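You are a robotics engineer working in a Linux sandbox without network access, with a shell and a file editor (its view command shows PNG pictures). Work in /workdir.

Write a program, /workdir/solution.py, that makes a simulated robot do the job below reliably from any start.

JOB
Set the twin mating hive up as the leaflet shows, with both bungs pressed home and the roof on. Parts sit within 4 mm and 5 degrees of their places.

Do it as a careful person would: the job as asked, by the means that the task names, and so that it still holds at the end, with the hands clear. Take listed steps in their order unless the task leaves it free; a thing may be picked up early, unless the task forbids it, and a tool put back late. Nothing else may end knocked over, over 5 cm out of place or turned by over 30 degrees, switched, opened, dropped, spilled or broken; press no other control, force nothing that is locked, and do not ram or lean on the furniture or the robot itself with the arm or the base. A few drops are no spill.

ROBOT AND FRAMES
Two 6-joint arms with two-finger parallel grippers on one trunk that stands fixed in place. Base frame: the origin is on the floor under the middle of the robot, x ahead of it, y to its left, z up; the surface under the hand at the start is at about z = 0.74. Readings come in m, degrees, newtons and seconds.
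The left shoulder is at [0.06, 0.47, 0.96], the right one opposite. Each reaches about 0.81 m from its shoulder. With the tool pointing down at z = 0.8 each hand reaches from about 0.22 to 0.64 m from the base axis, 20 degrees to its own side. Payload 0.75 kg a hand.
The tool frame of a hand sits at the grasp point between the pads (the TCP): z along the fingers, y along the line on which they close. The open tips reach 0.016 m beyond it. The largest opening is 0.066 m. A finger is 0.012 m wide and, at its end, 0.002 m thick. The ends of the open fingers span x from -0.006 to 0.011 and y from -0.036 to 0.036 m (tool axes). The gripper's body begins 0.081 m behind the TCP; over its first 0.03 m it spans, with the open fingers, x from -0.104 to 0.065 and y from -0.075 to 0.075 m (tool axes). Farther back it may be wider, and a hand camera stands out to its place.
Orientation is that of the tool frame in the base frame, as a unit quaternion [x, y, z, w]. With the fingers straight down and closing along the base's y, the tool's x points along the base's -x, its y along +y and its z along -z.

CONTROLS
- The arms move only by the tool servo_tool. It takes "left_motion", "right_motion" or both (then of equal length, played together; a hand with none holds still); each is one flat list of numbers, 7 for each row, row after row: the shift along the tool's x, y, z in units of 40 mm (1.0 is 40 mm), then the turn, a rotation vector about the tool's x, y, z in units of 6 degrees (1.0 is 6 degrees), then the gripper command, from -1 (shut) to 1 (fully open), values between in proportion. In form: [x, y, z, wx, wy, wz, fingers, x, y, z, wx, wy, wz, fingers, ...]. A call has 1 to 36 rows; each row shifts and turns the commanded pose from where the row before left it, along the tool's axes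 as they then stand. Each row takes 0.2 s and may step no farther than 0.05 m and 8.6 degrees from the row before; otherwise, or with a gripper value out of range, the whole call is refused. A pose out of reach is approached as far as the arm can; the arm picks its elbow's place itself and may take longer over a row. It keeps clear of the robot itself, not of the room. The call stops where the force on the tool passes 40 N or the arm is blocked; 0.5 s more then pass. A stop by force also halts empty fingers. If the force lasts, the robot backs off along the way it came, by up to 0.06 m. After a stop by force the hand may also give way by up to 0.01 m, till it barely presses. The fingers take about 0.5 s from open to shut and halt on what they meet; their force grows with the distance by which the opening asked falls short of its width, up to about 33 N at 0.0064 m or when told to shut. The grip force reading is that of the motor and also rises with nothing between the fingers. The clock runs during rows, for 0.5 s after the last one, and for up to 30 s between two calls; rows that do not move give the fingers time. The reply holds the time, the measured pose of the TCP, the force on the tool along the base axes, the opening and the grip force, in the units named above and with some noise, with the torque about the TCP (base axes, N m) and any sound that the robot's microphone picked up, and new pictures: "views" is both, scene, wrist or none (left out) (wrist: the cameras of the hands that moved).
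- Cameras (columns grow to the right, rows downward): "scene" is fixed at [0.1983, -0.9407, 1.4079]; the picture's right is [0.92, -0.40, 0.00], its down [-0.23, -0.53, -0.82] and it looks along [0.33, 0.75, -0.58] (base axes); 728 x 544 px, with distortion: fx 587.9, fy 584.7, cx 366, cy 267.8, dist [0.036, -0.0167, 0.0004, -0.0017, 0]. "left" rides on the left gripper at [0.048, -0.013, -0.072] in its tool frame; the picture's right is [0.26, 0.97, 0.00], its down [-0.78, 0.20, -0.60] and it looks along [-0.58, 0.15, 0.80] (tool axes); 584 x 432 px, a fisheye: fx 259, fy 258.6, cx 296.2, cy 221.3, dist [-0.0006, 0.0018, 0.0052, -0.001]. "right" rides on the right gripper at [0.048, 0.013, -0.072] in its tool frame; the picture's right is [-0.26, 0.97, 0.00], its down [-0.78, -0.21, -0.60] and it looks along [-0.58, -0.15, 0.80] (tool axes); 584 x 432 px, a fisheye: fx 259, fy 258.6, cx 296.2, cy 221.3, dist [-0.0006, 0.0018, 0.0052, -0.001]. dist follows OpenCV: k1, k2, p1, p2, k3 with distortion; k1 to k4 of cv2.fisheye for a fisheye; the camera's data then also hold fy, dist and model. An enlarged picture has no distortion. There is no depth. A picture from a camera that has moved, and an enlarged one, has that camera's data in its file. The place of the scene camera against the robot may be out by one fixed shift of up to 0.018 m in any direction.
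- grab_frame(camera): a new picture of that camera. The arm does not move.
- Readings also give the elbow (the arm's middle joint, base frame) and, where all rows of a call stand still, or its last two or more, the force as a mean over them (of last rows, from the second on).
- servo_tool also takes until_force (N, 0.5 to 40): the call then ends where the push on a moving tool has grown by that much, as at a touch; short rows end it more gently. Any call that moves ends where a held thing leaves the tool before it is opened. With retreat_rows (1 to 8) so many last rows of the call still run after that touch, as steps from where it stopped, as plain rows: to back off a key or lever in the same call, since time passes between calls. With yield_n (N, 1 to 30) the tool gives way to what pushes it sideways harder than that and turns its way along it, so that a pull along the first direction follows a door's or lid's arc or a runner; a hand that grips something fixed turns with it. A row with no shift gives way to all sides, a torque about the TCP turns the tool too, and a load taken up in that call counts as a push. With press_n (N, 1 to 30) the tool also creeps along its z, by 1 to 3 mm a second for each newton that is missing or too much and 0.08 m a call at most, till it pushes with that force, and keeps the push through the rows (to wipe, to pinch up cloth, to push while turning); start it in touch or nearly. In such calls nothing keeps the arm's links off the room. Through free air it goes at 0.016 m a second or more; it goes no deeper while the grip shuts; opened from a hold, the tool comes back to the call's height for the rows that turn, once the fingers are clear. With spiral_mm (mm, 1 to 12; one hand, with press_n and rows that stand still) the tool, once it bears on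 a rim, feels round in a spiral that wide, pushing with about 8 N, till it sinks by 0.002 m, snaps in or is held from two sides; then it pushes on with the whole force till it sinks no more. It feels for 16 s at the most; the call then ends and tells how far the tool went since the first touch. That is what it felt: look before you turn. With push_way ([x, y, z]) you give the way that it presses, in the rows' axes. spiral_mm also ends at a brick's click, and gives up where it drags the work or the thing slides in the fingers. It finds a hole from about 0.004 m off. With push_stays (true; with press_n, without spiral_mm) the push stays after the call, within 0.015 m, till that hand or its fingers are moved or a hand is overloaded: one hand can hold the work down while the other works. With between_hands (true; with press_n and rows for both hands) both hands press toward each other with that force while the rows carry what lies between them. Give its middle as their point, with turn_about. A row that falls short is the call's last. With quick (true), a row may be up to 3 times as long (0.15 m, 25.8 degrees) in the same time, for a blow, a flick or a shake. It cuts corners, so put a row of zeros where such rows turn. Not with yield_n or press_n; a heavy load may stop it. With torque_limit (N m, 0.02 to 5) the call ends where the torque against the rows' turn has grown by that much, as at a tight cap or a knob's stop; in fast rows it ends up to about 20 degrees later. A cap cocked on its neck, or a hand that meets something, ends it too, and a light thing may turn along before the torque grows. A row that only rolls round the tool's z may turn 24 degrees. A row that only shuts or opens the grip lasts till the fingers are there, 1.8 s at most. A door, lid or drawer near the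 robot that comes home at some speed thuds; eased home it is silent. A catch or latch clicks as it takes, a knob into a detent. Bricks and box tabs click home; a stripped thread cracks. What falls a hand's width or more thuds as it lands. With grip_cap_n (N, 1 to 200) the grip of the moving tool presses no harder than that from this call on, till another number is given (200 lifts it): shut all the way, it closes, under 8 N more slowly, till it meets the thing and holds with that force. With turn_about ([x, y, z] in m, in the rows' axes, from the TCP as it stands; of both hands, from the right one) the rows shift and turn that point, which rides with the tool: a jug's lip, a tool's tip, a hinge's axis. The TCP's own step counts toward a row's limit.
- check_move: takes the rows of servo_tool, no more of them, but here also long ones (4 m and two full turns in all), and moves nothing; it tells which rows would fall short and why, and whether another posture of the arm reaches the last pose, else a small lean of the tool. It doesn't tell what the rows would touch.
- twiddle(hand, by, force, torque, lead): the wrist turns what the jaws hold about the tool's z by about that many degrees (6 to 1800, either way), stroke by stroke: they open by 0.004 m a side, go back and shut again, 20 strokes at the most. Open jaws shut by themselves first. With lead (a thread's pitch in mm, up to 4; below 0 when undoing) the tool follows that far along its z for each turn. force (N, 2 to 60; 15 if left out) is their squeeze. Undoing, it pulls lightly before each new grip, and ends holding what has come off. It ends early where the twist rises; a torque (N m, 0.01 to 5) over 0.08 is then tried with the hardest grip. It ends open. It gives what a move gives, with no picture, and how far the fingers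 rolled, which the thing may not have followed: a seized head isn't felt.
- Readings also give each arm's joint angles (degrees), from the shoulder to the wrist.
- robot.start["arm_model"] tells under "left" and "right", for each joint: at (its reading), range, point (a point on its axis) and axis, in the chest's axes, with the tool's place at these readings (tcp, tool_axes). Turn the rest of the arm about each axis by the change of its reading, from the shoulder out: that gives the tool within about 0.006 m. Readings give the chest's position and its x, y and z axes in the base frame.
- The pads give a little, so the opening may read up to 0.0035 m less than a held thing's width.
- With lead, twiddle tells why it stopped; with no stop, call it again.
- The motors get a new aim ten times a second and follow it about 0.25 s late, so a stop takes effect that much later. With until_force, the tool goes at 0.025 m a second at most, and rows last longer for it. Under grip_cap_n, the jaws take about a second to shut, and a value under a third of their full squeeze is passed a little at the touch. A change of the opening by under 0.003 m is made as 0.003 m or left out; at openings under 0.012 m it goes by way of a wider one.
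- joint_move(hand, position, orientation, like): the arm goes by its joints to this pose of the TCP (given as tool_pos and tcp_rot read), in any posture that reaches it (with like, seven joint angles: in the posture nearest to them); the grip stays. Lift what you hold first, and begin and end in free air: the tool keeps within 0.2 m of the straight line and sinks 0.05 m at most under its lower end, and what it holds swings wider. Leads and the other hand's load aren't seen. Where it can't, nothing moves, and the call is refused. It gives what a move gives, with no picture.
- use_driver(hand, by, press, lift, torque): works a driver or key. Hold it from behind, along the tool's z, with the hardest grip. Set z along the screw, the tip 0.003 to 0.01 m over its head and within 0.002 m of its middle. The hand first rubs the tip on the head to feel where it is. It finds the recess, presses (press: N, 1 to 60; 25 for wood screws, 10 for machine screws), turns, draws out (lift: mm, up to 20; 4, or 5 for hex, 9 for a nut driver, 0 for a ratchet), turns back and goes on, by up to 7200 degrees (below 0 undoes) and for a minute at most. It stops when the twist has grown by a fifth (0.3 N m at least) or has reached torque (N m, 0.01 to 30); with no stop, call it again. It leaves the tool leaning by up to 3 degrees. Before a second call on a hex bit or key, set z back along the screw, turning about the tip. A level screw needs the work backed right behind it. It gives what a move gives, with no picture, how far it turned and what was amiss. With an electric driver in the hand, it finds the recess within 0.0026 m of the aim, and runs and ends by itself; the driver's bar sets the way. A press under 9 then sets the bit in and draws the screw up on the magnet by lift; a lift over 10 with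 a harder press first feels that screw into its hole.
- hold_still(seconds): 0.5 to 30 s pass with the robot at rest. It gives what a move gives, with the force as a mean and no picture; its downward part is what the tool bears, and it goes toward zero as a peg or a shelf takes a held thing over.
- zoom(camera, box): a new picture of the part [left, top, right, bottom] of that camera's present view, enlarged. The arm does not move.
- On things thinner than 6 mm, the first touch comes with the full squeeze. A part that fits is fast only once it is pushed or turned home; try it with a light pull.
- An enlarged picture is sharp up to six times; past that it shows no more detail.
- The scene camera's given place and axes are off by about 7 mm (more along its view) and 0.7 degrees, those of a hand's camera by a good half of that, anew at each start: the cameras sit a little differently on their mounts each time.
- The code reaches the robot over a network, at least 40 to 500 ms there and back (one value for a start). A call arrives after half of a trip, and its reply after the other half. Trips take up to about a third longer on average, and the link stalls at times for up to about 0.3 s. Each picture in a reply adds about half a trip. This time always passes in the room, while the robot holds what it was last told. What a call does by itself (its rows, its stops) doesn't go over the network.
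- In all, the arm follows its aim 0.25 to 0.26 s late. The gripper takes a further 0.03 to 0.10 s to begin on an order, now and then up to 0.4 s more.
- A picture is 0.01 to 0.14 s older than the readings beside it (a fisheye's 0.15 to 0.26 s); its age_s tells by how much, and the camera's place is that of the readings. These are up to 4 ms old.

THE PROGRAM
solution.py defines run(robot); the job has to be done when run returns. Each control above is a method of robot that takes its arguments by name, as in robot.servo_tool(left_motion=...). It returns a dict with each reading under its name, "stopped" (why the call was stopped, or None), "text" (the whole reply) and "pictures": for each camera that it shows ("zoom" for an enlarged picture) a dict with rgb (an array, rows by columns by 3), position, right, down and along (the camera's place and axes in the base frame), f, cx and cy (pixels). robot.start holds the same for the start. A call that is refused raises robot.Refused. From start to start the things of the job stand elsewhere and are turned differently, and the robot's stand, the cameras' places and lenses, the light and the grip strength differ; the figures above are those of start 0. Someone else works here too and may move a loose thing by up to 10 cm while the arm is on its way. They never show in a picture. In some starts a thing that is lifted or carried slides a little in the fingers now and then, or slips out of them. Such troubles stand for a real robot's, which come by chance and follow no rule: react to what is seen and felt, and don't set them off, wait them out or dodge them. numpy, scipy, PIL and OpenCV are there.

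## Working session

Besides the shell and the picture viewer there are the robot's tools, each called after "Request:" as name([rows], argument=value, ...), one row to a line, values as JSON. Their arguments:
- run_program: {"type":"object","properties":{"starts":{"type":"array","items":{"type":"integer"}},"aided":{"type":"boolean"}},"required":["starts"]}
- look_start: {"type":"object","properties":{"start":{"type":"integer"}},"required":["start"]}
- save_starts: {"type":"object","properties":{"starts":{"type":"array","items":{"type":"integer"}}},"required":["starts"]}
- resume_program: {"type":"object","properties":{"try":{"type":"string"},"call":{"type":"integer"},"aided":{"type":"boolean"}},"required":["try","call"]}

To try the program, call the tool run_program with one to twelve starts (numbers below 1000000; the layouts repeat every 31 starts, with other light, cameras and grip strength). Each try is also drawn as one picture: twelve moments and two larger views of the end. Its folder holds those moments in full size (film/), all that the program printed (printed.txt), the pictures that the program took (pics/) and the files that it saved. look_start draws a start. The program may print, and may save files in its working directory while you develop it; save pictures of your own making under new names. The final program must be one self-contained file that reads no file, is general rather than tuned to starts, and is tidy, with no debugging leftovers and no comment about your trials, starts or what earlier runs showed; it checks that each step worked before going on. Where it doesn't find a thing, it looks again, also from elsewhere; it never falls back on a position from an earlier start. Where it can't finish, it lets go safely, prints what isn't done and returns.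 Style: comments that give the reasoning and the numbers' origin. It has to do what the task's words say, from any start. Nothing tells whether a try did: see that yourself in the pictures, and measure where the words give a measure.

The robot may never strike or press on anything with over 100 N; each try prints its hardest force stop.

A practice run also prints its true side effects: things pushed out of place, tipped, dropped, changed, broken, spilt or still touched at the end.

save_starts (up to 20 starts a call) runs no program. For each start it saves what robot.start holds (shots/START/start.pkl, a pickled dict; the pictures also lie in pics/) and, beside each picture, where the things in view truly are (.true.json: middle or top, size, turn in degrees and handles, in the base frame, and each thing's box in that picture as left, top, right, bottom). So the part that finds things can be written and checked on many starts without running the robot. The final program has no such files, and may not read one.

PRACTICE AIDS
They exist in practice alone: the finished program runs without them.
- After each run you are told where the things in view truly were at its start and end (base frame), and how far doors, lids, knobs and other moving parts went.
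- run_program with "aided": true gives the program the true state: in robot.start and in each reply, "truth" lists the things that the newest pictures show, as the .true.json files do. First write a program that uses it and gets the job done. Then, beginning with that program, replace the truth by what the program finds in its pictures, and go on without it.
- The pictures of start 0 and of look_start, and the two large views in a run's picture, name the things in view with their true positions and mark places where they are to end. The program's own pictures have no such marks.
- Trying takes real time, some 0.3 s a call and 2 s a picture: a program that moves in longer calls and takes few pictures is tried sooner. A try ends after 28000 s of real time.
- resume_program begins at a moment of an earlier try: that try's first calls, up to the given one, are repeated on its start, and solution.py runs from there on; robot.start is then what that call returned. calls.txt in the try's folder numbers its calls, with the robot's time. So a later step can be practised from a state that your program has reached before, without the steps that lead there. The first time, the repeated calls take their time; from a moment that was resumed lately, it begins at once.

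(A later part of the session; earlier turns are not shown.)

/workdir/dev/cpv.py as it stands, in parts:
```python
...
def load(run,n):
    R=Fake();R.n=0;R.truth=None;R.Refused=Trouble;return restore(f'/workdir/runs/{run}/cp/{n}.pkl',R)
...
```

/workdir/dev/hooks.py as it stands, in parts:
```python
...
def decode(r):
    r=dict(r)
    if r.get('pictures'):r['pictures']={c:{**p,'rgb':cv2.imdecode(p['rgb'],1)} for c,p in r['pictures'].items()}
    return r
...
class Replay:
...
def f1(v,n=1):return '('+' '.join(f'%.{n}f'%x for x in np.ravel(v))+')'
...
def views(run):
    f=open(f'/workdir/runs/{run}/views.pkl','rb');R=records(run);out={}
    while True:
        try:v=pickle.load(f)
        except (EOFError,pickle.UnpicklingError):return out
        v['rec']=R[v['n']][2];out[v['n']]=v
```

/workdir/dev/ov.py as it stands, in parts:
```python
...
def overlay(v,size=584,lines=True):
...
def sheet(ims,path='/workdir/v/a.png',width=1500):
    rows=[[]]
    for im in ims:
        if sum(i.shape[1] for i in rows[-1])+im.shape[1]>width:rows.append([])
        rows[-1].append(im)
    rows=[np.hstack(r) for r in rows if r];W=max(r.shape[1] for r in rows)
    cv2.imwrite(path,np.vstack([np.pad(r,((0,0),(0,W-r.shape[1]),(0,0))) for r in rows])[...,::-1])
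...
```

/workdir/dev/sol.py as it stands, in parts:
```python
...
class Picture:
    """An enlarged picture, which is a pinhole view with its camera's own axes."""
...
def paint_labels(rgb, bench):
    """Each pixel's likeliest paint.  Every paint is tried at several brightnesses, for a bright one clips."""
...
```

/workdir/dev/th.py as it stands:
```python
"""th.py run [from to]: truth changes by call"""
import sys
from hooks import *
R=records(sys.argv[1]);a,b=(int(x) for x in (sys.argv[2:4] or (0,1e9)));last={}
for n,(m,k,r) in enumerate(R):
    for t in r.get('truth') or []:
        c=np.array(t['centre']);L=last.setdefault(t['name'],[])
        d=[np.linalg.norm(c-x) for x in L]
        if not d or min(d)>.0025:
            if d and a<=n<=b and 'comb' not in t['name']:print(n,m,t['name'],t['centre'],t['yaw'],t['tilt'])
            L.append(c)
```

```bash
cd /workdir && cat src/40_belief.py; sed -n 1,206p src/20_shapes.py
```

```text
# ---------------------------------------------------------------------------------------------
# What is believed about the world: one Kalman filter over the cameras, the hands and the things.
# Every picture tells only where a thing lies as seen from a camera; the filter shares that out.
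# ---------------------------------------------------------------------------------------------

def spread(shift_mm, turn_deg):
    """A covariance from standard deviations, each one number or one for each axis."""
    return np.diag(np.r_[np.ones(3) * shift_mm * MM, np.ones(3) * turn_deg * DEG] ** 2)


class Node:
    """A pose relative to a parent node or to the base, or else a plain list of constants."""

    def __init__(self, parent, local, index, shape):
        self.parent, self.local, self.index, self.shape = parent, local, index, shape

    def correct(self, step):
        self.local = self.local @ motion(step) if self.local.ndim == 2 else self.local + step


class Belief:
    def __init__(self):
        self.nodes, self.cov, self.imagined = {}, np.zeros((0, 0)), {}

    def add(self, name, parent, local, cov, shape=None):
        """Sets a node anew, forgetting all that tied it to the others."""
        if name in self.nodes:
            index = self.nodes[name].index
        else:
            index, self.cov = slice(len(self.cov), len(self.cov) + len(cov)), np.pad(self.cov, (0, len(cov)))
        self.nodes[name] = Node(parent, local, index, shape)
        self.cov[index], self.cov[:, index] = 0, 0
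        self.cov[index, index] = cov

    def pose(self, name):
        if name is None:
            return np.eye(4)
        node = self.nodes[name]
        return self.imagined[name] if name in self.imagined else self.pose(node.parent) @ node.local

    @contextlib.contextmanager
    def imagining(self, poses):
        """For planning: some nodes lie elsewhere for a while."""
        before, self.imagined = self.imagined, self.imagined | poses
        try:
            yield
        finally:
            self.imagined = before

    def slope(self, name):
        """How the filter's errors move a node, as a small motion in the base frame."""
        if name is None:
            return np.zeros((6, len(self.cov)))
        node = self.nodes[name]
        J = self.slope(node.parent)
        J[:, node.index] = adjoint(self.pose(name))
        return J

    def relative(self, name, frame):
        """A node's pose in another's frame, and how the filter's errors move it in its own axes."""
        M = self.pose(name)
        return inverse(self.pose(frame)) @ M, adjoint(inverse(M)) @ (self.slope(name) - self.slope(frame))

    def doubt(self, name, frame):
        H = self.relative(name, frame)[1]
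        return H @ self.cov @ H.T

    def update(self, H, surprise, noise):
        gain = np.linalg.solve(H @ self.cov @ H.T + noise, H @ self.cov).T
        rest = np.eye(len(self.cov)) - gain @ H
        self.cov = rest @ self.cov @ rest.T + gain @ noise @ gain.T
        step = gain @ surprise
        for node in self.nodes.values():
            node.correct(step[node.index])

    def loosen(self, name, cov):
        index = self.nodes[name].index
        self.cov[index, index] += cov

    def attach(self, name, parent):
        """Hands a node over to another parent without moving it."""
        node = self.nodes[name]
        node.local, H = self.relative(name, parent)
        node.parent = parent
        self.carry(name, H)

    def carry(self, name, H):
        """The node's error becomes H times the filter's errors."""
        change = np.eye(len(self.cov))
        change[self.nodes[name].index] = H
        self.cov = change @ self.cov @ change.T


# ---------------------------------------------------------------------------------------------
# The things' shapes, as unions of convex pieces.  All sizes are in mm; they were measured by
# fitting the pieces' edges to enlarged pictures taken from several sides.
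# ---------------------------------------------------------------------------------------------

TABLE_Z = 0.74
# The bench's edges shift against the robot by some centimetres; it surely covers this much.
SURE_BENCH = np.array([[0.26, -0.6], [0.92, 0.52]])
BENCH, GREEN, WOOD, BROWN, CORK, WAX, WHITE, YELLOW, SLATE, METAL, DARK, OTHER, BLUE = range(13)


def block(x0, x1, y0, y1, z0, z1, paint, bevel=(0, 0)):
    """A box; bevel takes so much off its top at x0 and at x1, and twice as much off its sides."""
    side = [(x0, z0), (x1, z0), (x0, z1 - 2 * bevel[0]), (x0 + bevel[0], z1),
            (x1, z1 - 2 * bevel[1]), (x1 - bevel[1], z1)]
    return prism(side, y0, y1, paint)


def prism(outline, y0, y1, paint):
    """A convex outline in x and z, drawn out along y."""
    return [(np.array([(x, y, z) for x, z in outline for y in (y0, y1)], float), paint)]


def drum(rings, paint, sides=24):
    """A round piece from its (radius, height) rings."""
    angles = np.arange(sides) * 2 * np.pi / sides
    return [(np.array([(r * np.cos(a), r * np.sin(a), z) for r, z in rings for a in angles]), paint)]


def mirrored(pieces, axes):
    """The pieces together with their mirror images along the named axes."""
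    for axis in axes:
        flip = np.where(np.arange(3) == "xyz".index(axis), -1, 1)
        pieces = pieces + [(corners * flip, paint) for corners, paint in pieces]
    return pieces


def shifted(pieces, x=0, y=0, z=0):
    return [(corners + [x, y, z], paint) for corners, paint in pieces]


class Shape:
    """Convex pieces, prepared for ray casting, for edge matching and for distance queries."""

    def __init__(self, pieces, solid=None, edges=None):
        planes, owner, paints, spans = [], [], [], []
        for index, (corners, paint) in enumerate(pieces):
            hull = ConvexHull(corners)
            faces = hull.equations[np.unique(hull.equations.round(4) + 0.0, axis=0, return_index=True)[1]]
            corners = corners[hull.vertices]
            on = abs(corners @ faces[:, :3].T + faces[:, 3]) < 1e-3
            # Two corners that share two faces span an edge.
            spans += [sorted((tuple(corners[i]), tuple(corners[j])))
                      for i, j in zip(*np.nonzero(np.triu(on.astype(int) @ on.T >= 2, 1)))]
            planes.append(faces)
            owner += [index] * len(faces)
            paints += [paint] * len(faces)
        planes = np.vstack(planes)
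        self.normals, self.offsets = planes[:, :3], -planes[:, 3] * MM
        self.owner, self.paints = np.array(owner), np.array(paints)
        self.starts = np.flatnonzero(np.diff(self.owner, prepend=-1))

        # Every edge gets a point each millimetre; those buried between pieces can never be seen.
        points, tangents = [np.zeros((0, 3))], [np.zeros((0, 3))]
        for a, b in np.array(spans if edges is None else edges):
            count = max(1, round(np.linalg.norm(b - a)))
            points.append(a + np.outer((np.arange(count) + 0.5) / count, b - a))
            tangents.append(np.tile(unit(b - a), (count, 1)))
        points, tangents = np.vstack(points), np.vstack(tangents)
        across = unit(np.cross(tangents, [0.48, 0.6, 0.64]))
        ring = [np.cos(a) * across + np.sin(a) * np.cross(tangents, across) for a in np.arange(8) * np.pi / 4]
        exposed = ~np.all([self.contains((points + 0.2 * d) * MM) for d in ring], axis=0)
        keep = np.sort(np.unique(points[exposed].round(1), axis=0, return_index=True)[1])
        self.points, self.tangents = points[exposed][keep] * MM, tangents[exposed][keep]
        # Golden-ratio ranks: the points below any rank lie evenly along every edge.
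        self.ranks = np.arange(len(keep)) * 0.6180339887 % 1

        # Probes, some 20 mm apart along the edges, stand for the thing where it may bump into others.
        probes = [np.linspace(a, b, 2 + int(np.linalg.norm(b - a) / 20)) for a, b in np.array(spans)]
        self.probes = np.unique(np.vstack(probes).round(1), axis=0) * MM

        # Samples lie inside the pieces, the more in one the larger it is.
        rng, sizes = np.random.default_rng(0), np.array([ConvexHull(corners).area for corners, _ in pieces])
        self.samples = np.array([rng.dirichlet(np.full(len(pieces[i][0]), 2 / len(pieces[i][0]))) @ pieces[i][0] * MM
                                 for i in rng.choice(len(pieces), 80, p=sizes / sizes.sum())])

        self.pieces = pieces
        every = np.vstack([corners for corners, _ in pieces]) * MM
        hull = ConvexHull(every)
        self.hull = every[hull.vertices]
        # It lies steady on those facets of its hull over which its weight hangs; likelier on the larger ones.
        weight = np.average([corners.mean(0) * MM for corners, _ in pieces], 0, [ConvexHull(c).volume for c, _ in pieces])
        triangles, ups = every[hull.simplices] - weight, -hull.equations[:, :3]
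        areas = np.einsum("ijk,ik->ij", np.cross(triangles, np.roll(triangles, 1, 1)), ups)
        steady = abs(areas.sum(1)) > 0.999 * abs(areas).sum(1)
        odds = (ups[steady] @ ups.T > 0.999) @ abs(areas.sum(1))
        level = unit(triangles[:, 1] - triangles[:, 0])
        self.rests, self.rest_odds = np.stack([level, np.cross(ups, level), ups], 1)[steady], odds / odds.sum()
        self.low, self.high = every.min(0), every.max(0)
        self.centre, self.radius = (self.low + self.high) / 2, np.linalg.norm(self.high - self.low) / 2
        self.corners = np.array(list(itertools.product(*zip(self.low, self.high))))
        solid = [corners * MM for corners, _ in solid or pieces]
        self.box_middles = np.array([(c.max(0) + c.min(0)) / 2 for c in solid], np.float32)
        self.box_halves = np.array([(c.max(0) - c.min(0)) / 2 for c in solid], np.float32)

    def contains(self, points):
        outside = points @ self.normals.T - self.offsets
        return (np.maximum.reduceat(outside, self.starts, axis=1) < 0).any(1)

    def cast(self, origin, rays):
        """Inverse distance (0 for a miss) and face of the first hit of rays from one origin.

        The inverse distance to a plane is linear in the ray, so one product gives them all: a
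        ray is inside a piece behind its last front plane and before its first back plane.
        """
        room = self.offsets - self.normals @ origin
        room[abs(room) < 1e-9] = 1e-9
        front = room < 0
        seen = np.add.reduceat(front, self.starts)[self.owner] > 0
        slopes = (self.normals / room[:, None]).astype(np.float32)
        rays = rays.astype(np.float32).T
        faces, backs = np.flatnonzero(front), np.flatnonzero(~front & seen)
        if not len(faces):
            return np.zeros(rays.shape[1]), np.zeros(rays.shape[1], int)
        first = np.flatnonzero(np.diff(self.owner[faces], prepend=-1))
        back_first = np.flatnonzero(np.diff(self.owner[backs], prepend=-1))
        entries, exits = slopes[faces] @ rays, slopes[backs] @ rays
        best, face = np.zeros(rays.shape[1], np.float32), np.zeros(rays.shape[1], int)
        for a, b, c, d in zip(first, [*first[1:], len(faces)], back_first, [*back_first[1:], len(backs)]):
            enter = entries[a:b].min(0)
            hit = np.flatnonzero((enter > best) & (enter > exits[c:d].max(0)))
            best[hit], face[hit] = enter[hit], faces[a + entries[a:b, hit].argmin(0)]
        return best, face

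    def distance(self, points):
        """Distance of points from the thing's solid boxes; negative inside."""
        best = np.full(len(points), np.inf, np.float32)
        points = np.ascontiguousarray(points.T, np.float32)
        for middle, half in zip(self.box_middles, self.box_halves):
            beyond = abs(points - middle[:, None]) - half[:, None]
            outside = np.sqrt((np.maximum(beyond, 0) ** 2).sum(0))
            np.minimum(best, outside + np.minimum(beyond.max(0), 0), out=best)
        return best


# The hive's frame: x along its length, the front with the entrances towards -y, z = 0 below.
FRAME_SLOTS, FEEDER_SLOTS = (-59, -24, 24, 59), (-95.5, 95.5)
ENTRANCES, COVER_PLACES = (-60, 60), (-62.5, 62.5)
FLOOR, LEDGE, RIM = 10, 102, 115
# Things that come on a stand are looked for together with it.
GROUPS = {"full rack": [("rack", (0, 0, 0))] + [("frame", (0, y, 14)) for y in (-72, -24, 24, 72)],
          "standing divider": [("divider stand", (0, 0, 0)), ("divider", (0, 0, 8))]}


def make_shapes():
    runner = block(21, 26, -76, -72, FLOOR, 42, METAL) + block(16, 26, -78.5, -76, FLOOR, 42, METAL)
    liner = (block(3.5, 134, 60, 67, FLOOR, LEDGE, WOOD) + block(111.5, 134, 60, 67, LEDGE, RIM, WOOD, (2, 0))
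             + sum((block(a, b, 60, 67, LEDGE, RIM, WOOD, (2, 2))
                    for a, b in ((3.5, 12), (36, 47), (71, 79.5))), []))
    floor = block(-134, 134, -92, 72, 0, FLOOR, GREEN)
    ends = mirrored(block(122, 134, -60, 60, FLOOR, RIM, GREEN) + block(134, 149, -60, 60, 86, 100, GREEN), "x")
    hive = Shape(
        floor + ends + mirrored(liner, "xy") + mirrored(shifted(mirrored(runner, "x"), ENTRANCES[1]), "x")
        + mirrored(block(-134, 134, 67, 72, FLOOR, RIM, GREEN) + block(-3.5, 3.5, 64, 67, FLOOR, RIM, WOOD), "y"),
        floor + ends + mirrored(block(-134, 134, 60, 72, FLOOR, RIM, GREEN), "y")
        + mirrored(shifted(mirrored(block(16, 26, -78.5, -72, FLOOR, 42, METAL), "x"), ENTRANCES[1]), "x"))

    top_bar = block(-66, 66, -11, 11, 83, 90, WOOD)
    frame = Shape(top_bar + block(-46, 46, -7, 7, 0, 6, WOOD) + block(-46, 46, -0.8, 0.8, 6, 83, WAX)
                  + mirrored(block(46, 52, -9, 9, 0, 83, WOOD), "x"))

    lugs = mirrored(block(52, 66, -15, 15, 73, 80, WHITE), "x")
    feeder = Shape(lugs + block(-52, 52, -16, 16, 0, 2.5, WHITE) + mirrored(block(-52, 52, 13.5, 16, 2.5, 80, WHITE), "y")
                   + mirrored(block(49.5, 52, -13.5, 13.5, 2.5, 80, WHITE), "x"),
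                   lugs + block(-52, 52, -16, 16, 0, 80, WHITE))

    # The slide's back lies in y = 0; its tab stands out towards -y.
    tab = block(-6, 6, -23.3, -3, 37, 55, YELLOW)
    slide = Shape(tab + block(-20, 20, -3, 0, 26, 55, YELLOW)
                  + mirrored(prism([(13, 0), (18, 0), (20, 2), (20, 26), (13, 26)], -3, 0, YELLOW), "x")
                  + sum((block(-13, 13, -3, 0, z, z + 3.1, YELLOW) for z in (4.3, 11.55, 18.8)), []),
                  tab + block(-20, 20, -3, 0, 0, 55, YELLOW))

    board = block(-61.2, 61.2, -70.5, 70.5, 4.5, 10, WOOD) + mirrored(
        block(40, 52, -50, 50, 10, 23.5, WOOD) + block(48.5, 56.5, -58, 58, 0, 4.5, WOOD), "x")
    shapes = {
        "hive": hive, "frame": frame, "feeder": feeder, "slide": slide,
        "divider": Shape(block(-63.5, 63.5, -3, 3, 0, 104, BROWN)),
        "cover": Shape(board + drum([(12.5, 9.9), (12.5, 10.05)], BROWN), board),
        "bung": Shape(drum([(11.5, 0), (12, 6)], CORK) + drum([(17.5, 6), (17.5, 19)], CORK)),
        "roof": Shape(block(-145, 145, -83, 83, 0, 46, GREEN) + block(-145, 145, -83, 83, 46, 47, SLATE)
                      + block(-60, 60, -10, 10, 47, 69, WOOD)),
        "rack": Shape(block(-69, 69, -98, 98, 0, 8, BROWN) + mirrored(block(56, 68, 74, 90, 8, 84, BROWN), "xy")
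                      + mirrored(block(56, 68, -90, 90, 84, 97, BROWN), "x")),
        "divider stand": Shape(block(-50, 50, -12, 12, 0, 8, BROWN) + mirrored(block(-35, 35, 3.5, 11.5, 8, 28.5, BROWN), "y")),
        "slide stand": Shape(block(-41, 41, -39, 39, 0, 8, BROWN) + mirrored(
            block(19, 28, -22, 22, 8, 28.5, BROWN) + block(32.5, 41, -22, 22, 8, 28.5, BROWN), "x")),
        "leaflet": Shape(prism([(0, 2), (150, 266), (153, 264), (4, 2)], -203, 203, WHITE) + block(0, 195, -203, 203, 0, 2, WHITE),
                         sum((block(15 * i, 195, -203, 203, 0, 26.6 * (i + 1), WHITE) for i in range(10)), [])),
        "flask": Shape(drum([(38, 0), (38, 190), (32, 204)], BLUE) + drum([(33, 204), (33, 258)], DARK)),
    }
    for whole, parts in GROUPS.items():
        shapes[whole] = Shape(sum((shifted(shapes[kind].pieces, *place) for kind, place in parts), []))
    return shapes
```

```bash
cd /workdir && grep -n -E "divider" runs/030_start39/log.txt | cut -c1-230 | head -50
```

```text
31:   find #12 scene f553 standing divider: [s0.36 f0.90 m-1.36 n91 (341 393)] [s0.30 f0.93 m-1.40 n92 (355 374)] [s0.32 f0.91 m-1.49 n94 (333 376)]
32:   find #13 scene f3321 standing divider: [s0.25 f0.96 m-1.47 n450 (353 385)] [s0.24 f0.94 m-1.56 n450 (345 391)] [s0.24 f0.84 m-1.68 n450 (322 350)]
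33:   find #14 scene f3283 standing divider: [s0.27 f0.97 m-1.40 n450 (355 384)] [s0.25 f0.82 m-1.65 n450 (321 339)] [s0.20 f0.95 m-1.66 n450 (340 375)]
59:   find #22 left f257 standing divider: [s0.93 f1.00 m0.98 n264 (356 356)] [s0.86 f0.98 m0.61 n264 (353 356)] [s0.62 f0.95 m-0.26 n251 (385 356)]
60:   find #23 left f815 standing divider: [s0.85 f1.00 m1.03 n450 (356 356)] [s0.86 f1.00 m1.03 n450 (356 356)] [s0.84 f1.00 m1.01 n450 (356 356)]
61: enter standing divider (356.4 355.0 740.2)(179.7 0.0 -0.1) 
73:   track #25 left divider stand True s0.58/0.04 n100 s0.58/0.03 n102 d (0.2 0.1 0.1) (0.0 -0.0 0.0)
74:   track #25 left divider True s0.92/2.08 n121 d (0.1 -0.3 0.2) (0.3 -0.1 0.1)
116:   track #31 scene divider True s0.84/1.36 n45 s0.93/1.66 n42 d (0.7 -1.7 -1.0) (-0.2 0.1 1.5)
156:   track #50 scene divider True s0.74/0.47 n78 s0.85/1.56 n84 d (-0.7 -1.5 9.7) (8.9 -0.5 -1.7)
176:   track #64 left divider stand True s0.45/-0.44 n51 s0.65/0.32 n109 d (-0.2 -5.5 0.1) (-0.0 -0.0 0.5)
177:   track #64 left divider True s0.59/0.61 n34 s0.93/2.11 n41 d (-5.4 -1.0 -1.9) (-5.5 -2.4 -5.8)
202:   track #72 scene divider True s0.82/1.57 n80 s0.85/1.78 n82 d (0.0 -4.2 4.9) (-5.5 3.5 2.6)
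255:   track #106 scene divider True s0.88/1.60 n80 d (0.6 -0.7 0.5) (-0.1 0.3 0.3)
269:   track #107 scene divider True s0.83/1.49 n82 s0.88/1.89 n81 d (5.3 -0.3 -2.6) (5.7 -1.5 2.2)
270:REACH #107 left divider pinch(0 0 96) w6 tilt30 err(-0 14 10) yaw-1 tilt4/0
278:   track #110 left divider stand True s0.53/0.42 n103 s0.52/0.36 n103 s0.53/0.40 n103 d (-0.2 -1.9 0.2) (0.0 -0.0 -0.3)
279:   track #110 left divider True s0.67/0.39 n256 s0.72/0.60 n250 d (0.8 9.3 6.0) (-3.2 -0.0 0.9)
281:   track #112 left divider True s0.60/0.42 n283 s0.71/0.67 n265 d (0.0 0.3 -0.3) (-0.3 0.0 -0.0)
283: LOSE #114 divider err(-2 5 16) yaw-0 tilt0/1
284:TROUBLE #114 the left hand missed the divider
288:SEEK ['divider']
292:   track #120 scene divider stand None s0.17/-1.44 n29 s0.31/-1.05 n29 s0.00/-inf n0 d (0.0 0.0 0.0) (0.0 0.0 0.0)
293:   find #121 scene f553 divider: [s0.93 f0.93 m1.35 n29 (406 49)] [s0.80 f0.94 m1.32 n82 (354 362)] [s0.79 f0.94 m1.23 n81 (353 354)]
294:   find #122 scene f3321 divider: [s0.97 f1.00 m1.72 n75 (406 51)] [s0.83 f0.98 m1.65 n450 (353 355)] [s0.83 f0.98 m1.62 n450 (353 354)]
295: enter divider (393.9 28.1 764.5)(-101.8 -1.4 -1.3) err(40 -323 16) yaw78 tilt2/0
311:   track #123 scene divider True s0.54/0.31 n72 s0.54/0.29 n74 s0.53/0.26 n75 d (-7.5 1.7 -4.6) (1.2 4.5 -0.3)
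312:REACH #123 right divider pinch(0 0 96) w6 tilt41 err(42 -320 12) yaw78 tilt3/0
315:   track #127 right divider None s0.28/-1.22 n223 s0.37/-0.97 n152 s0.42/-0.74 n169 d (0.0 0.0 0.0) (0.0 0.0 0.0)
317:   track #129 right divider False s0.19/-1.58 n326 s0.31/-1.09 n170 s0.22/-1.45 n154 d (0.0 0.0 0.0) (0.0 0.0 0.0)
318: LOSE #129 divider err(41 -320 12) yaw78 tilt3/0
319:TROUBLE #129 the divider is not where it was
323:SEEK ['divider']
327:   track #135 scene divider stand None s0.24/-1.27 n29 s0.28/-1.22 n29 s0.00/-inf n0 d (0.0 0.0 0.0) (0.0 0.0 0.0)
328:   find #136 scene f553 divider: [s0.97 f0.96 m1.74 n38 (403 50)] [s0.85 f0.93 m1.29 n82 (354 367)] [s0.80 f0.94 m1.26 n82 (353 355)]
329:   find #137 scene f3286 divider: [s0.86 f0.98 m1.64 n450 (353 354)] [s0.84 f0.98 m1.62 n450 (353 354)] [s0.82 f0.98 m1.62 n450 (353 355)]
330: enter divider (353.0 354.4 748.5)(179.6 0.1 0.8) err(-2 3 0) yaw-0 tilt1/0
346:   track #138 scene divider True s0.53/0.59 n78 s0.84/1.86 n82 d (-0.5 -0.1 7.7) (11.7 -0.6 0.2)
347:REACH #138 left divider pinch(0 0 96) w6 tilt19 err(-1 14 7) yaw-0 tilt13/0
355:   track #141 left divider stand True s0.51/-0.36 n196 s0.14/-1.72 n231 s0.13/-1.70 n269 d (0.2 0.6 -0.0) (0.0 -0.0 0.1)
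356:   track #141 left divider True s0.63/0.10 n257 s0.60/0.04 n254 d (-0.4 -5.0 0.6) (-4.5 1.1 -3.4)
358:   track #143 left divider True s0.36/-0.95 n287 s0.58/-0.01 n309 d (0.0 -0.5 4.4) (-2.3 -3.4 1.3)
361: LOSE #146 divider err(1 14 11) yaw-3 tilt6/0
362:TROUBLE #146 the left hand missed the divider
366:SEEK ['divider']
370:   track #152 scene divider stand None s0.28/-1.18 n29 s0.36/-0.87 n28 s0.00/-inf n0 d (0.0 0.0 0.0) (0.0 0.0 0.0)
371:   find #153 scene f553 divider: [s0.93 f0.96 m1.43 n29 (406 50)] [s0.61 f0.42 m-0.69 n54 (361 574)] [s0.40 f0.92 m-0.81 n30 (343 570)]
372:   find #154 scene f3016 divider: [s0.95 f1.00 m1.35 n212 (401 52)] [s0.94 f1.00 m1.34 n155 (404 52)] [s0.55 f0.88 m0.02 n222 (456 -43)]
373: enter divider (398.4 41.1 757.7)(-102.3 0.1 0.2) err(43 -311 10) yaw78 tilt0/0
389:   track #155 scene divider True s0.91/2.05 n33 d (0.7 0.0 0.3) (0.0 -0.0 0.0)
```

```bash
cd /workdir && awk '/DRAWOUT/{f=1} f{print} /#446/{exit}' runs/030_start36/log.txt | grep -E "slide 1|DRAWOUT|TOUCH|REACH|TROUBLE|press|moved|find|GRIP|SEEK" | cut -c1-220 | head -80; python dev/th.py 030_start36 330 450
```

```text
DRAWOUT slide 1
 TOUCH right slide 1 tilt55(7.0 6.3 44.8)
   track #356 right slide 1 True s0.79/1.07 n414 s0.79/1.08 n411 d (-1.3 -2.0 -0.5) (0.2 0.5 0.2)
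    press(2,) swayFalse
      #359 moved(-1.5 6.8 -4.1) F(-2 -1 6)
    press(2,) swayTrue
      #360 moved(-64.1 -30.8 -19.1) F(8 3 2)
 LOSE #363 slide 1 err(-5 30 -8) yaw-3 tilt64/90
   find #364 right f257 slide: [s0.64 f0.97 m-0.69 n311 (713 -85)] [s0.38 f0.92 m-1.10 n296 (684 -113)] [s0.36 f0.91 m-1.17 n332 (668 -116)]
   find #365 right f697 slide: [s0.77 f0.97 m0.12 n450 (712 -85)] [s0.41 f0.88 m-0.94 n450 (682 -93)] [s0.38 f0.88 m-1.05 n450 (660 -130)]
 enter slide 1 (712.5 -85.2 755.0)(162.2 55.8 -90.5) err(-16 21 9) yaw-179 tilt90/90
   track #366 scene slide 1 True s0.77/1.22 n35 s0.76/1.32 n33 d (-1.4 -0.2 -1.1) (-0.1 0.1 0.1)
REACH #366 right slide 1 pinch(0 -14 47) w12 tilt57 err(-15 22 11) yaw-179 tilt90/90
   track #369 right slide 1 True s0.55/0.29 n252 s0.58/0.48 n255 s0.58/0.36 n260 d (-0.7 1.0 -0.5) (0.9 0.1 0.1)
   track #371 right slide 1 True s0.65/0.50 n302 s0.64/0.47 n302 d (0.1 -0.9 0.8) (-0.4 0.1 -0.1)
 LOSE #374 slide 1 err(-15 22 11) yaw-179 tilt90/90
TROUBLE #374 the right hand missed the slide 1
SEEK ['slide 1']
   find #382 scene f532 slide: [s0.68 f0.97 m0.40 n84 (708 -84)] [s0.69 f1.00 m0.35 n83 (709 -84)] [s0.63 f0.99 m0.24 n83 (711 -83)]
   find #383 scene f3190 slide: [s0.91 f0.98 m1.19 n450 (710 -84)] [s0.90 f0.98 m1.17 n450 (709 -86)] [s0.90 f0.98 m1.14 n450 (711 -83)]
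 enter slide 1 (712.4 -81.6 755.6)(-17.5 -55.5 89.9) err(2 19 -3) yaw2 tilt90/90
   track #384 scene slide 1 True s0.60/0.41 n72 s0.67/0.64 n73 d (-0.5 -0.7 -0.9) (0.0 -0.0 -0.0)
DRAWOUT slide 1
 TOUCH right slide 1 tilt54(25.8 1.9 33.8)
   track #388 right slide 1 True s0.78/1.44 n450 s0.79/1.45 n450 d (2.2 3.4 3.4) (0.1 0.0 0.0)
    press(2,) swayFalse
      #391 moved(-1.0 0.1 -15.3) F(-2 -2 4)
    press(2,) swayTrue
      #392 moved(-62.7 -30.5 -23.5) F(7 2 4)
 LOSE #395 slide 1 err(-4 17 -0) yaw2 tilt90/90
   find #396 right f257 slide: [s0.77 f0.97 m0.94 n319 (715 -84)] [s0.75 f0.96 m0.90 n320 (715 -84)] [s0.64 f0.95 m-0.66 n337 (720 -84)]
   find #397 right f843 slide: [s0.98 f0.97 m2.04 n450 (715 -84)] [s0.97 f0.97 m2.03 n450 (715 -84)] [s0.97 f0.97 m2.03 n450 (715 -84)]
 enter slide 1 (714.9 -83.9 757.4)(-17.8 -55.7 90.8) err(1 17 -1) yaw1 tilt90/90
   track #398 scene slide 1 True s0.62/0.34 n66 s0.60/0.34 n67 d (0.5 0.8 -1.3) (0.2 -0.2 -0.2)
DRAWOUT slide 1
 TOUCH right slide 1 tilt60(25.8 1.9 29.6)
   track #402 right slide 1 True s0.62/0.56 n351 s0.61/0.58 n351 d (-0.7 1.2 0.0) (-0.0 0.3 -0.2)
    press(2,) swayFalse
      #405 moved(1.5 0.3 -2.8) F(-4 -2 5)
    press(2,) swayTrue
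      #406 moved(-69.3 -22.0 -0.5) F(6 4 4)
 LOSE #409 slide 1 err(77 42 -0) yaw-1 tilt90/90
   find #410 right f257 slide: [s0.80 f0.97 m1.68 n302 (664 -108)] [s0.74 f0.95 m1.19 n321 (640 -158)] [s0.75 f0.96 m0.81 n126 (617 -156)]
   find #411 right f509 slide: [s0.60 f0.89 m0.48 n450 (647 -161)] [s0.43 f0.99 m-0.30 n306 (620 -163)] [s0.39 f0.90 m-0.94 n450 (640 -173)]
 enter slide 1 (647.0 -160.7 757.6)(162.6 -56.7 91.1) err(6 22 -1) yaw180 tilt91/90
REACH #412 right slide 1 pinch(15 -2 31) w3 tilt39 err(6 22 -1) yaw180 tilt91/90
   track #416 right slide 1 True s0.24/-1.10 n197 s0.45/-0.14 n220 s0.37/-0.44 n217 d (6.6 -2.0 -11.3) (0.4 2.7 -1.2)
   track #418 right slide 1 True s0.40/-0.26 n260 s0.69/1.32 n251 d (-1.1 2.1 -0.1) (-0.6 2.0 3.1)
 LOSE #421 slide 1 err(-16 10 14) yaw173 tilt87/64
TROUBLE #421 the right hand missed the slide 1
SEEK ['slide 1']
   find #429 scene f532 slide: [s0.74 f0.99 m0.54 n72 (657 -103)] [s0.71 f0.96 m0.37 n75 (647 -113)] [s0.66 f0.96 m0.21 n73 (657 -107)]
   find #430 scene f3156 slide: [s0.91 f0.98 m1.39 n431 (655 -104)] [s0.91 f0.98 m1.36 n434 (655 -104)] [s0.92 f0.98 m1.36 n403 (657 -102)]
 enter slide 1 (657.8 -100.3 737.4)(-0.8 -0.1 64.2) err(3 21 -5) yaw1 tilt64/64
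   track #431 scene slide 1 True s0.75/1.04 n61 s0.70/0.77 n61 d (0.1 -0.1 -0.2) (-0.0 -0.0 -0.0)
DRAWOUT slide 1
 TOUCH right slide 1 tilt47(-1.6 10.4 0.9)
   track #435 right slide 1 True s0.85/1.80 n392 s0.86/1.84 n391 d (-3.6 3.2 6.8) (-0.2 -0.1 0.2)
    press(2,) swayFalse
      #438 moved(0.8 0.1 -10.2) F(-3 -2 5)
    press(2,) swayTrue
      #439 moved(-32.1 -51.0 0.2) F(2 7 6)
 LOSE #442 slide 1 err(28 79 0) yaw-2 tilt64/64
   find #443 right f257 slide: [s0.89 f0.98 m1.81 n409 (626 -169)] [s0.90 f0.98 m1.78 n410 (626 -168)] [s0.43 f0.94 m-0.59 n381 (630 -173)]
   find #444 right f274 slide: [s0.93 f0.99 m1.97 n430 (625 -169)] [s0.92 f0.99 m1.97 n430 (625 -169)] [s0.74 f0.86 m-0.21 n450 (625 -170)]
 enter slide 1 (625.4 -168.9 741.2)(1.4 -0.2 64.0) err(0 15 -1) yaw0 tilt64/64
   track #445 scene slide 1 True s0.59/0.44 n66 s0.60/0.60 n68 d (1.0 0.6 0.0) (0.0 -0.1 0.0)
REACH #445 right slide 1 pinch(0 -1 46) w40 tilt34 err(1 16 -1) yaw0 tilt64/64
   track #449 right slide 1 True s0.81/1.31 n233 s0.82/1.35 n233 d (-1.2 0.6 -0.4) (0.5 0.1 -0.2)
   track #451 right slide 1 True s0.86/1.62 n278 d (-0.2 0.4 0.2) (-0.1 -0.1 0.1)
 GRIP #453 slide 1 q(12 63 47 38 65 -90) F(-0 -1 3) w38.9
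   track #455 right slide 1 True s0.91/1.71 n315 d (0.7 -0.0 -0.4) (-0.2 -0.7 -0.5)
   track #457 right slide 1 True s0.93/2.17 n317 d (0.3 0.0 0.4) (-0.0 -0.4 0.1)
REACH #457 left slide 1 pinch(0 -1 14) w40 tilt87 err(0 10 1) yaw-0 tilt41/40
   track #460 left slide 1 True s0.95/1.81 n309 d (-0.8 0.5 0.6) (0.0 1.3 -0.1)
   track #462 left slide 1 True s0.98/1.99 n365 d (-0.1 0.2 -0.0) (0.0 0.2 -0.0)
 GRIP #464 slide 1 q(-51 35 91 -111 61 -48) F(-3 5 1) w38.9
   track #468 left slide 1 True s0.94/2.06 n443 d (-0.1 0.5 -0.1) (0.1 0.2 -0.1)
   track #472 left slide 1 True s0.86/1.98 n441 d (0.0 -0.0 0.0) (-0.1 0.0 0.1)
REACH #472 right slide 1 pinch(0 -14 47) w12 tilt35 err(-3 12 1) yaw1 tilt28/28
332 servo_tool queen guard slide [0.337, 0.118, 0.869] -105.0 6
333 servo_tool queen guard slide [0.326, 0.119, 0.843] -105.0 5
335 servo_tool queen guard slide [0.339, 0.117, 0.817] -106.0 6
339 servo_tool divider [0.411, 0.034, 0.802] 165.0 0
339 servo_tool queen guard slide [0.343, 0.114, 0.811] -106.0 5
340 servo_tool queen guard slide [0.343, 0.113, 0.806] -105.0 6
341 servo_tool queen guard slide [0.344, 0.114, 0.796] -106.0 3
342 servo_tool queen guard slide [0.345, 0.115, 0.788] -106.0 1
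343 servo_tool queen guard slide [0.345, 0.114, 0.779] -105.0 0
360 servo_tool queen guard slide [0.711, -0.13, 0.752] -19.0 90
391 servo_tool queen guard slide [0.717, -0.129, 0.751] -12.0 86
406 servo_tool queen guard slide [0.645, -0.149, 0.752] -17.0 90
407 servo_tool queen guard slide [0.639, -0.154, 0.752] -17.0 90
421 servo_tool queen guard slide [0.654, -0.151, 0.744] -2.0 64
439 servo_tool queen guard slide [0.627, -0.196, 0.744] 0.0 64
440 servo_tool queen guard slide [0.626, -0.214, 0.744] 1.0 64
```

```bash
cd /workdir && for s in 32 34 36 41 49; do echo == $s; grep -E "track .* False|LOSE" runs/030_start$s/log.txt | sed 's/ d (0.0.*//' | cut -c1-150; done; grep -A3 "SEEK \['cover 1" runs/030_start41/log.txt | head -0; grep -E "find #4[45]" runs/030_start41/log.txt | cut -c1-200
```

```text
== 32
   track #17 left rack False s0.67/0.42 n216 s0.68/0.45 n215
   track #17 left divider False s0.70/0.83 n77 s0.81/0.94 n80
   track #21 left rack False s0.55/-0.11 n352 s0.58/0.03 n351
   track #21 left divider stand False s0.50/-0.44 n108 s0.48/-0.49 n143 s0.49/-0.51 n146
   track #43 left rack False s0.71/0.74 n267 s0.69/0.72 n268
   track #71 left bung 2 False s0.02/-2.08 n114 s0.02/-2.11 n115 s0.19/-1.53 n62
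 LOSE #71 bung 2 err(-204 321 0) tilt0/0
   track #82 left rack False s0.36/-0.57 n173 s0.37/-0.54 n174 s0.37/-0.55 n174
   track #82 left divider stand False s0.27/-1.04 n166 s0.38/-0.72 n138 s0.32/-0.97 n143
   track #82 left divider False s0.36/-0.79 n156 s0.61/0.01 n133
   track #85 left rack False s0.47/-0.18 n243 s0.49/-0.14 n242 s0.51/-0.13 n244
   track #85 left frame 3 False s0.62/0.56 n80 s0.63/0.63 n79
   track #89 left rack False s0.57/0.19 n308 s0.70/0.45 n234
   track #89 left divider stand False s0.31/-1.45 n26 s0.56/-0.31 n63
   track #96 left rack False s0.57/0.22 n92 s0.59/0.25 n79
   track #110 left cover 2 False s0.08/-1.94 n450 s0.09/-1.89 n450 s0.16/-1.59 n450
 LOSE #110 cover 2 err(-15 81 -0) yaw-2 tilt0/0
 LOSE #129 cover 2 err(9 -2 23) yaw0 tilt0/0
   track #193 left rack False s0.52/0.14 n222 s0.52/0.13 n225 s0.53/0.14 n226
   track #193 left divider stand False s0.67/0.13 n213 s0.67/0.15 n249
   track #200 left divider False s0.65/0.80 n248 s0.66/0.80 n248
   track #202 left divider False s0.67/0.80 n247 s0.67/0.79 n246
   track #206 left divider False s0.70/1.05 n247 s0.70/1.05 n247
   track #221 left divider False s0.71/1.10 n248 s0.72/1.10 n248
   track #247 left rack False s0.56/-0.00 n352 s0.55/-0.04 n374
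   track #275 left rack False s0.53/0.08 n242 s0.54/0.07 n242 s0.54/0.06 n243
   track #275 left divider stand False s0.23/-1.37 n379 s0.32/-1.00 n331 s0.36/-0.89 n385
 LOSE #283 feeder 2 err(31 -61 115) yaw-15 tilt0/68
   track #294 left rack False s0.68/0.69 n276 s0.68/0.64 n277
   track #294 left frame 3 False s0.71/0.68 n221 s0.71/0.71 n222
   track #294 left divider stand False s0.45/-0.60 n287 s0.47/-0.54 n286 s0.45/-0.59 n288
 LOSE #294 frame 3 err(7 -3 -0) yaw0 tilt0/0
   track #307 left divider stand False s0.42/-0.68 n243 s0.46/-0.69 n243 s0.39/-0.74 n242
   track #376 left rack False s0.69/0.65 n450 s0.69/0.65 n450
   track #403 left rack False s0.69/0.79 n450 s0.68/0.78 n450
   track #416 left frame 3 False s0.65/0.35 n409 s0.98/1.93 n246
   track #418 left frame 3 False s0.68/0.54 n410 s0.98/1.90 n245
   track #462 left frame 4 False s0.69/0.77 n276 s0.72/0.86 n272
   track #464 left frame 4 False s0.69/0.72 n276 s0.69/0.74 n272
CLOSEUP #684 bung 1 right
CLOSEUP #731 bung 2 right
== 34
   track #365 right roof False s0.01/-2.19 n242 s0.02/-2.18 n239 s0.34/-1.17 n234
 LOSE #365 roof err(-21 -74 -1) yaw1 tilt0/0
CLOSEUP #738 bung 2 left
== 36
 LOSE #363 slide 1 err(-5 30 -8) yaw-3 tilt64/90
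 LOSE #374 slide 1 err(-15 22 11) yaw-179 tilt90/90
 LOSE #395 slide 1 err(-4 17 -0) yaw2 tilt90/90
 LOSE #409 slide 1 err(77 42 -0) yaw-1 tilt90/90
 LOSE #421 slide 1 err(-16 10 14) yaw173 tilt87/64
 LOSE #442 slide 1 err(28 79 0) yaw-2 tilt64/64
CLOSEUP #619 bung 2 right
CLOSEUP #643 bung 2 right
CLOSEUP #746 roof left
== 41
   track #446 left cover 1 False s0.03/-2.09 n450 s0.17/-1.63 n450 s0.19/-1.58 n450
 LOSE #446 cover 1 err(84 3 -0) yaw1 tilt0/0
 LOSE #465 cover 1 err(60 24 -7) yaw-9 tilt179/0
CLOSEUP #548 bung 2 right
CLOSEUP #599 bung 1 left
== 49
CLOSEUP #575 bung 1 right
CLOSEUP #596 bung 1 left
   find #453 scene f598 cover: [s1.00 f1.00 m1.83 n50 (493 560)] [s1.00 f1.00 m1.82 n50 (492 560)] [s1.00 f1.00 m1.80 n49 (503 569)]
   find #454 scene f1809 cover: [s1.00 f1.00 m2.04 n156 (493 560)] [s0.93 f1.00 m1.44 n361 (497 559)] [s0.93 f1.00 m1.43 n365 (497 559)]
```

```bash
cd /workdir && cat dev/ov.py; cat build.py; cat src/35_grips.py | head -60
```

```text
"""overlay: ov.py run n [n...]  -> v/a.png"""
import sys;sys.path.insert(0,'/workdir/dev')
from vt import *
from hooks import *
def overlay(v,size=584,lines=True):
    d=decode(v['rec'])['pictures']['zoom'];pic=Picture(d,v['cam']);k=size/d['rgb'].shape[0]
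    im=cv2.resize(np.clip(d['rgb']*1.2,0,255).astype(np.uint8),None,fx=k,fy=k,interpolation=cv2.INTER_AREA if k<1 else cv2.INTER_CUBIC)
    bodies=[(SH[kind_of(n)],M) for n,M in v['things'].items()]+[b for T,w in v['hands'].values() for b in fingers(T,w)]
    for sh,M in bodies if lines else []:
        P=apply(inverse(v['V'])@M,sh.points);P=P[P[:,2]>.02];u=pic.project(P);ok=pic.inside(u);P,u=P[ok],u[ok]
        if not len(P):continue
        dd=np.max([trace(bodies,v['V'],pic.rays(u+e))[0] for e in([.02,.01],[-.02,-.01],[.01,-.02],[-.01,.02])],0)
        u=np.rint((u[dd>P[:,2]-.0004]+.5)*k-.5).astype(int);im[u[:,1],u[:,0]]=(0,255,255)
    cv2.putText(im,f"{v['n']} {v['cam']}",(4,14),0,.5,(255,255,255),1);return im
def sheet(ims,path='/workdir/v/a.png',width=1500):
    rows=[[]]
    for im in ims:
        if sum(i.shape[1] for i in rows[-1])+im.shape[1]>width:rows.append([])
        rows[-1].append(im)
    rows=[np.hstack(r) for r in rows if r];W=max(r.shape[1] for r in rows)
    cv2.imwrite(path,np.vstack([np.pad(r,((0,0),(0,W-r.shape[1]),(0,0))) for r in rows])[...,::-1])
if __name__=='__main__':
    V=views(sys.argv[1]);size=int(os.environ.get('S',480))
    sheet([overlay(V[min(V,key=lambda n:abs(n-int(a.rstrip('r'))))],size,not a.endswith('r')) for a in sys.argv[2:]])
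import glob,sys
src=''.join(open(f).read() for f in sorted(glob.glob('/workdir/src/*.py')))
open('/workdir/dev/sol.py','w').write(src)
if len(sys.argv)>1 and sys.argv[1]=='final': open('/workdir/solution.py','w').write(src)


# ---------------------------------------------------------------------------------------------
# The ways to hold each thing, and the places where the things belong.
# ---------------------------------------------------------------------------------------------

def hand_probes(parts, opening):
    """Points on the hand with their margins, which grow away from the fingertips: its turn is less sure than their place."""
    points = np.vstack([parts[side].probes + [0, side * opening / 2, 0] for side in (-1, 1)]
                       + [parts["palm"].probes, parts["camera"].probes])
    return np.c_[points, 0.03 * np.linalg.norm(points - PINCH, axis=1)]


def row_of(xs, ys, zs):
    return list(itertools.product(xs, ys, zs))


def both_signs(*values):
    return sorted({sign * value for value in values for sign in (-1, 1)})


X_AXIS, Y_AXIS, Z_AXIS = np.eye(3)
# For each kind: pinch points, closing axis and width (mm), and whether the hold is fit for setting
# the thing in its place.  The other holds serve to pick it up and hand it over.
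PINCHES = {
    "divider": [(row_of(both_signs(0, 18, 36), [0], [96]), Y_AXIS, 6, True),
                (row_of(both_signs(52), [0], [45, 75]) + row_of(both_signs(0, 36), [0], [10]), Y_AXIS, 6, False)],
    "feeder": [(row_of(both_signs(0, 15, 30, 40), [0], [76]), Y_AXIS, 32, True),
               (row_of(both_signs(42), [0], [20, 45]), Y_AXIS, 32, False),
               (row_of(both_signs(60), both_signs(8), [76.5]), Z_AXIS, 7, False)],
    "frame": [(row_of(both_signs(0, 14, 28, 38), [0], [86.5]), Y_AXIS, 22, True),
              (row_of(both_signs(49), [0], [20, 55]), Y_AXIS, 18, False),
              (row_of(both_signs(59), both_signs(5), [86.5]) + row_of([0], both_signs(7.5), [86.5]), Z_AXIS, 7, False)],
    "slide": [([(0, -14, 47)], X_AXIS, 12, True),
              (row_of([0], [-1.5], [14, 30, 46]), X_AXIS, 40, False),
              (row_of(both_signs(15), [-1.5], [31, 46]), Y_AXIS, 3, False),
              (row_of(both_signs(15), [-1.5], [27.5]), Z_AXIS, 55, False),
              ([(0, -16, 46)], Z_AXIS, 18, False)],
    "cover": [(row_of(both_signs(46), both_signs(0, 20, 38), [17.5]), X_AXIS, 12, True)],
    "bung": [([(0, 0, 13.5)], X_AXIS, 35, True)],
    "roof": [(row_of(both_signs(0, 15), [0], [57]), Y_AXIS, 20, True)],
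    "hive": [(row_of(both_signs(20, 55, 90), both_signs(66), [92]), Y_AXIS, 12, True),
             (row_of(both_signs(128), both_signs(0, 35), [105]), X_AXIS, 12, True)],
}


# The hand as balls: centre, radius, and whether the ball goes along with a finger.
HAND_BALLS = np.array([(x * MM, side * y * MM, z * MM, radius * MM, on_finger) for x, y, z, radius, on_finger in (
    (4, 6, 8, 8, 1), (1, 12, -12, 14, 1), (0, 24, -48, 25, 1), (0, 45, -92, 38, 0), (-70, 0, -110, 38, 0),
    (52, 0, -83, 32, 0), (0, 0, -150, 45, 0)) for side in ((-1, 1) if y else (1,))])


class Grips:
    """All holds of one kind of thing, as tool poses in the thing's frame."""

    def __init__(self, kind, shape, parts):
        tools, widths, fit = [], [], []
        for pinches, axis, width, for_setting in PINCHES[kind]:
            down = -Z_AXIS if axis[2] == 0 else X_AXIS
            frames = [np.array([np.cross(y, down), y, down]).T @ turn(1, np.arange(0, 360, 7.5) * DEG) for y in (axis, -axis)]
```

```bash
cd /workdir/dev && cat > d8.py <<'E'
import sys;sys.path.insert(0,'/workdir/dev')
from ov import *
import glob
R='030_start32'
for f in sorted(glob.glob(f'/workdir/runs/{R}/cp/*.pkl'),key=lambda f:int(f.split('/')[-1][:-4]))[::6]:
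    import __main__;__main__.Refused=Replay.Refused
    w=pickle.load(open(f,'rb'));print(f.split('/')[-1],{c:f1(t,2) for c,t in w.bench.items()})
V=views(R);ims=[]
PAL=np.array([(200,60,60),(0,200,0),(240,200,120),(120,70,20),(200,140,60),(255,160,0),(255,255,255),(255,255,0),(100,120,160),(160,160,160),(20,20,20),(255,0,255),(0,0,255)],np.uint8)
for n in (17,200,376):
    v=V[n];d=decode(v['rec'])['pictures']['zoom'];pic=Picture(d,v['cam'])
    ims.append(overlay(v,360,False));L=paint_labels(pic.rgb,w.bench['left']);ims.append(cv2.resize(PAL[L],ims[-1].shape[1::-1],interpolation=0))
sheet(ims,width=1100)
E
python d8.py
```

```text
33.pkl {'scene': '(4.62 0.31 0.31)', 'right': '(4.66 0.32 0.27)', 'left': '(5.17 0.14 0.30)'}
114.pkl {'scene': '(4.68 0.32 0.32)', 'right': '(4.59 0.30 0.26)', 'left': '(4.78 0.13 0.28)'}
187.pkl {'scene': '(4.68 0.32 0.32)', 'right': '(4.63 0.32 0.27)', 'left': '(4.78 0.13 0.28)'}
243.pkl {'scene': '(4.65 0.33 0.32)', 'right': '(4.63 0.32 0.27)', 'left': '(4.82 0.16 0.32)'}
290.pkl {'scene': '(4.69 0.33 0.33)', 'right': '(4.63 0.32 0.27)', 'left': '(4.70 0.16 0.34)'}
345.pkl {'scene': '(4.57 0.30 0.30)', 'right': '(4.67 0.31 0.27)', 'left': '(4.70 0.16 0.34)'}
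399.pkl {'scene': '(4.64 0.32 0.31)', 'right': '(4.67 0.31 0.27)', 'left': '(4.91 0.14 0.29)'}
466.pkl {'scene': '(4.68 0.33 0.32)', 'right': '(4.67 0.31 0.27)', 'left': '(4.94 0.13 0.28)'}
533.pkl {'scene': '(4.61 0.31 0.31)', 'right': '(4.71 0.33 0.28)', 'left': '(5.13 0.14 0.30)'}
600.pkl {'scene': '(4.69 0.33 0.32)', 'right': '(4.61 0.29 0.24)', 'left': '(5.24 0.13 0.30)'}
649.pkl {'scene': '(4.69 0.33 0.32)', 'right': '(4.72 0.32 0.28)', 'left': '(5.24 0.13 0.30)'}
711.pkl {'scene': '(4.58 0.31 0.30)', 'right': '(4.75 0.32 0.28)', 'left': '(5.24 0.13 0.30)'}
759.pkl {'scene': '(4.65 0.32 0.32)', 'right': '(4.66 0.32 0.27)', 'left': '(5.24 0.13 0.30)'}
```

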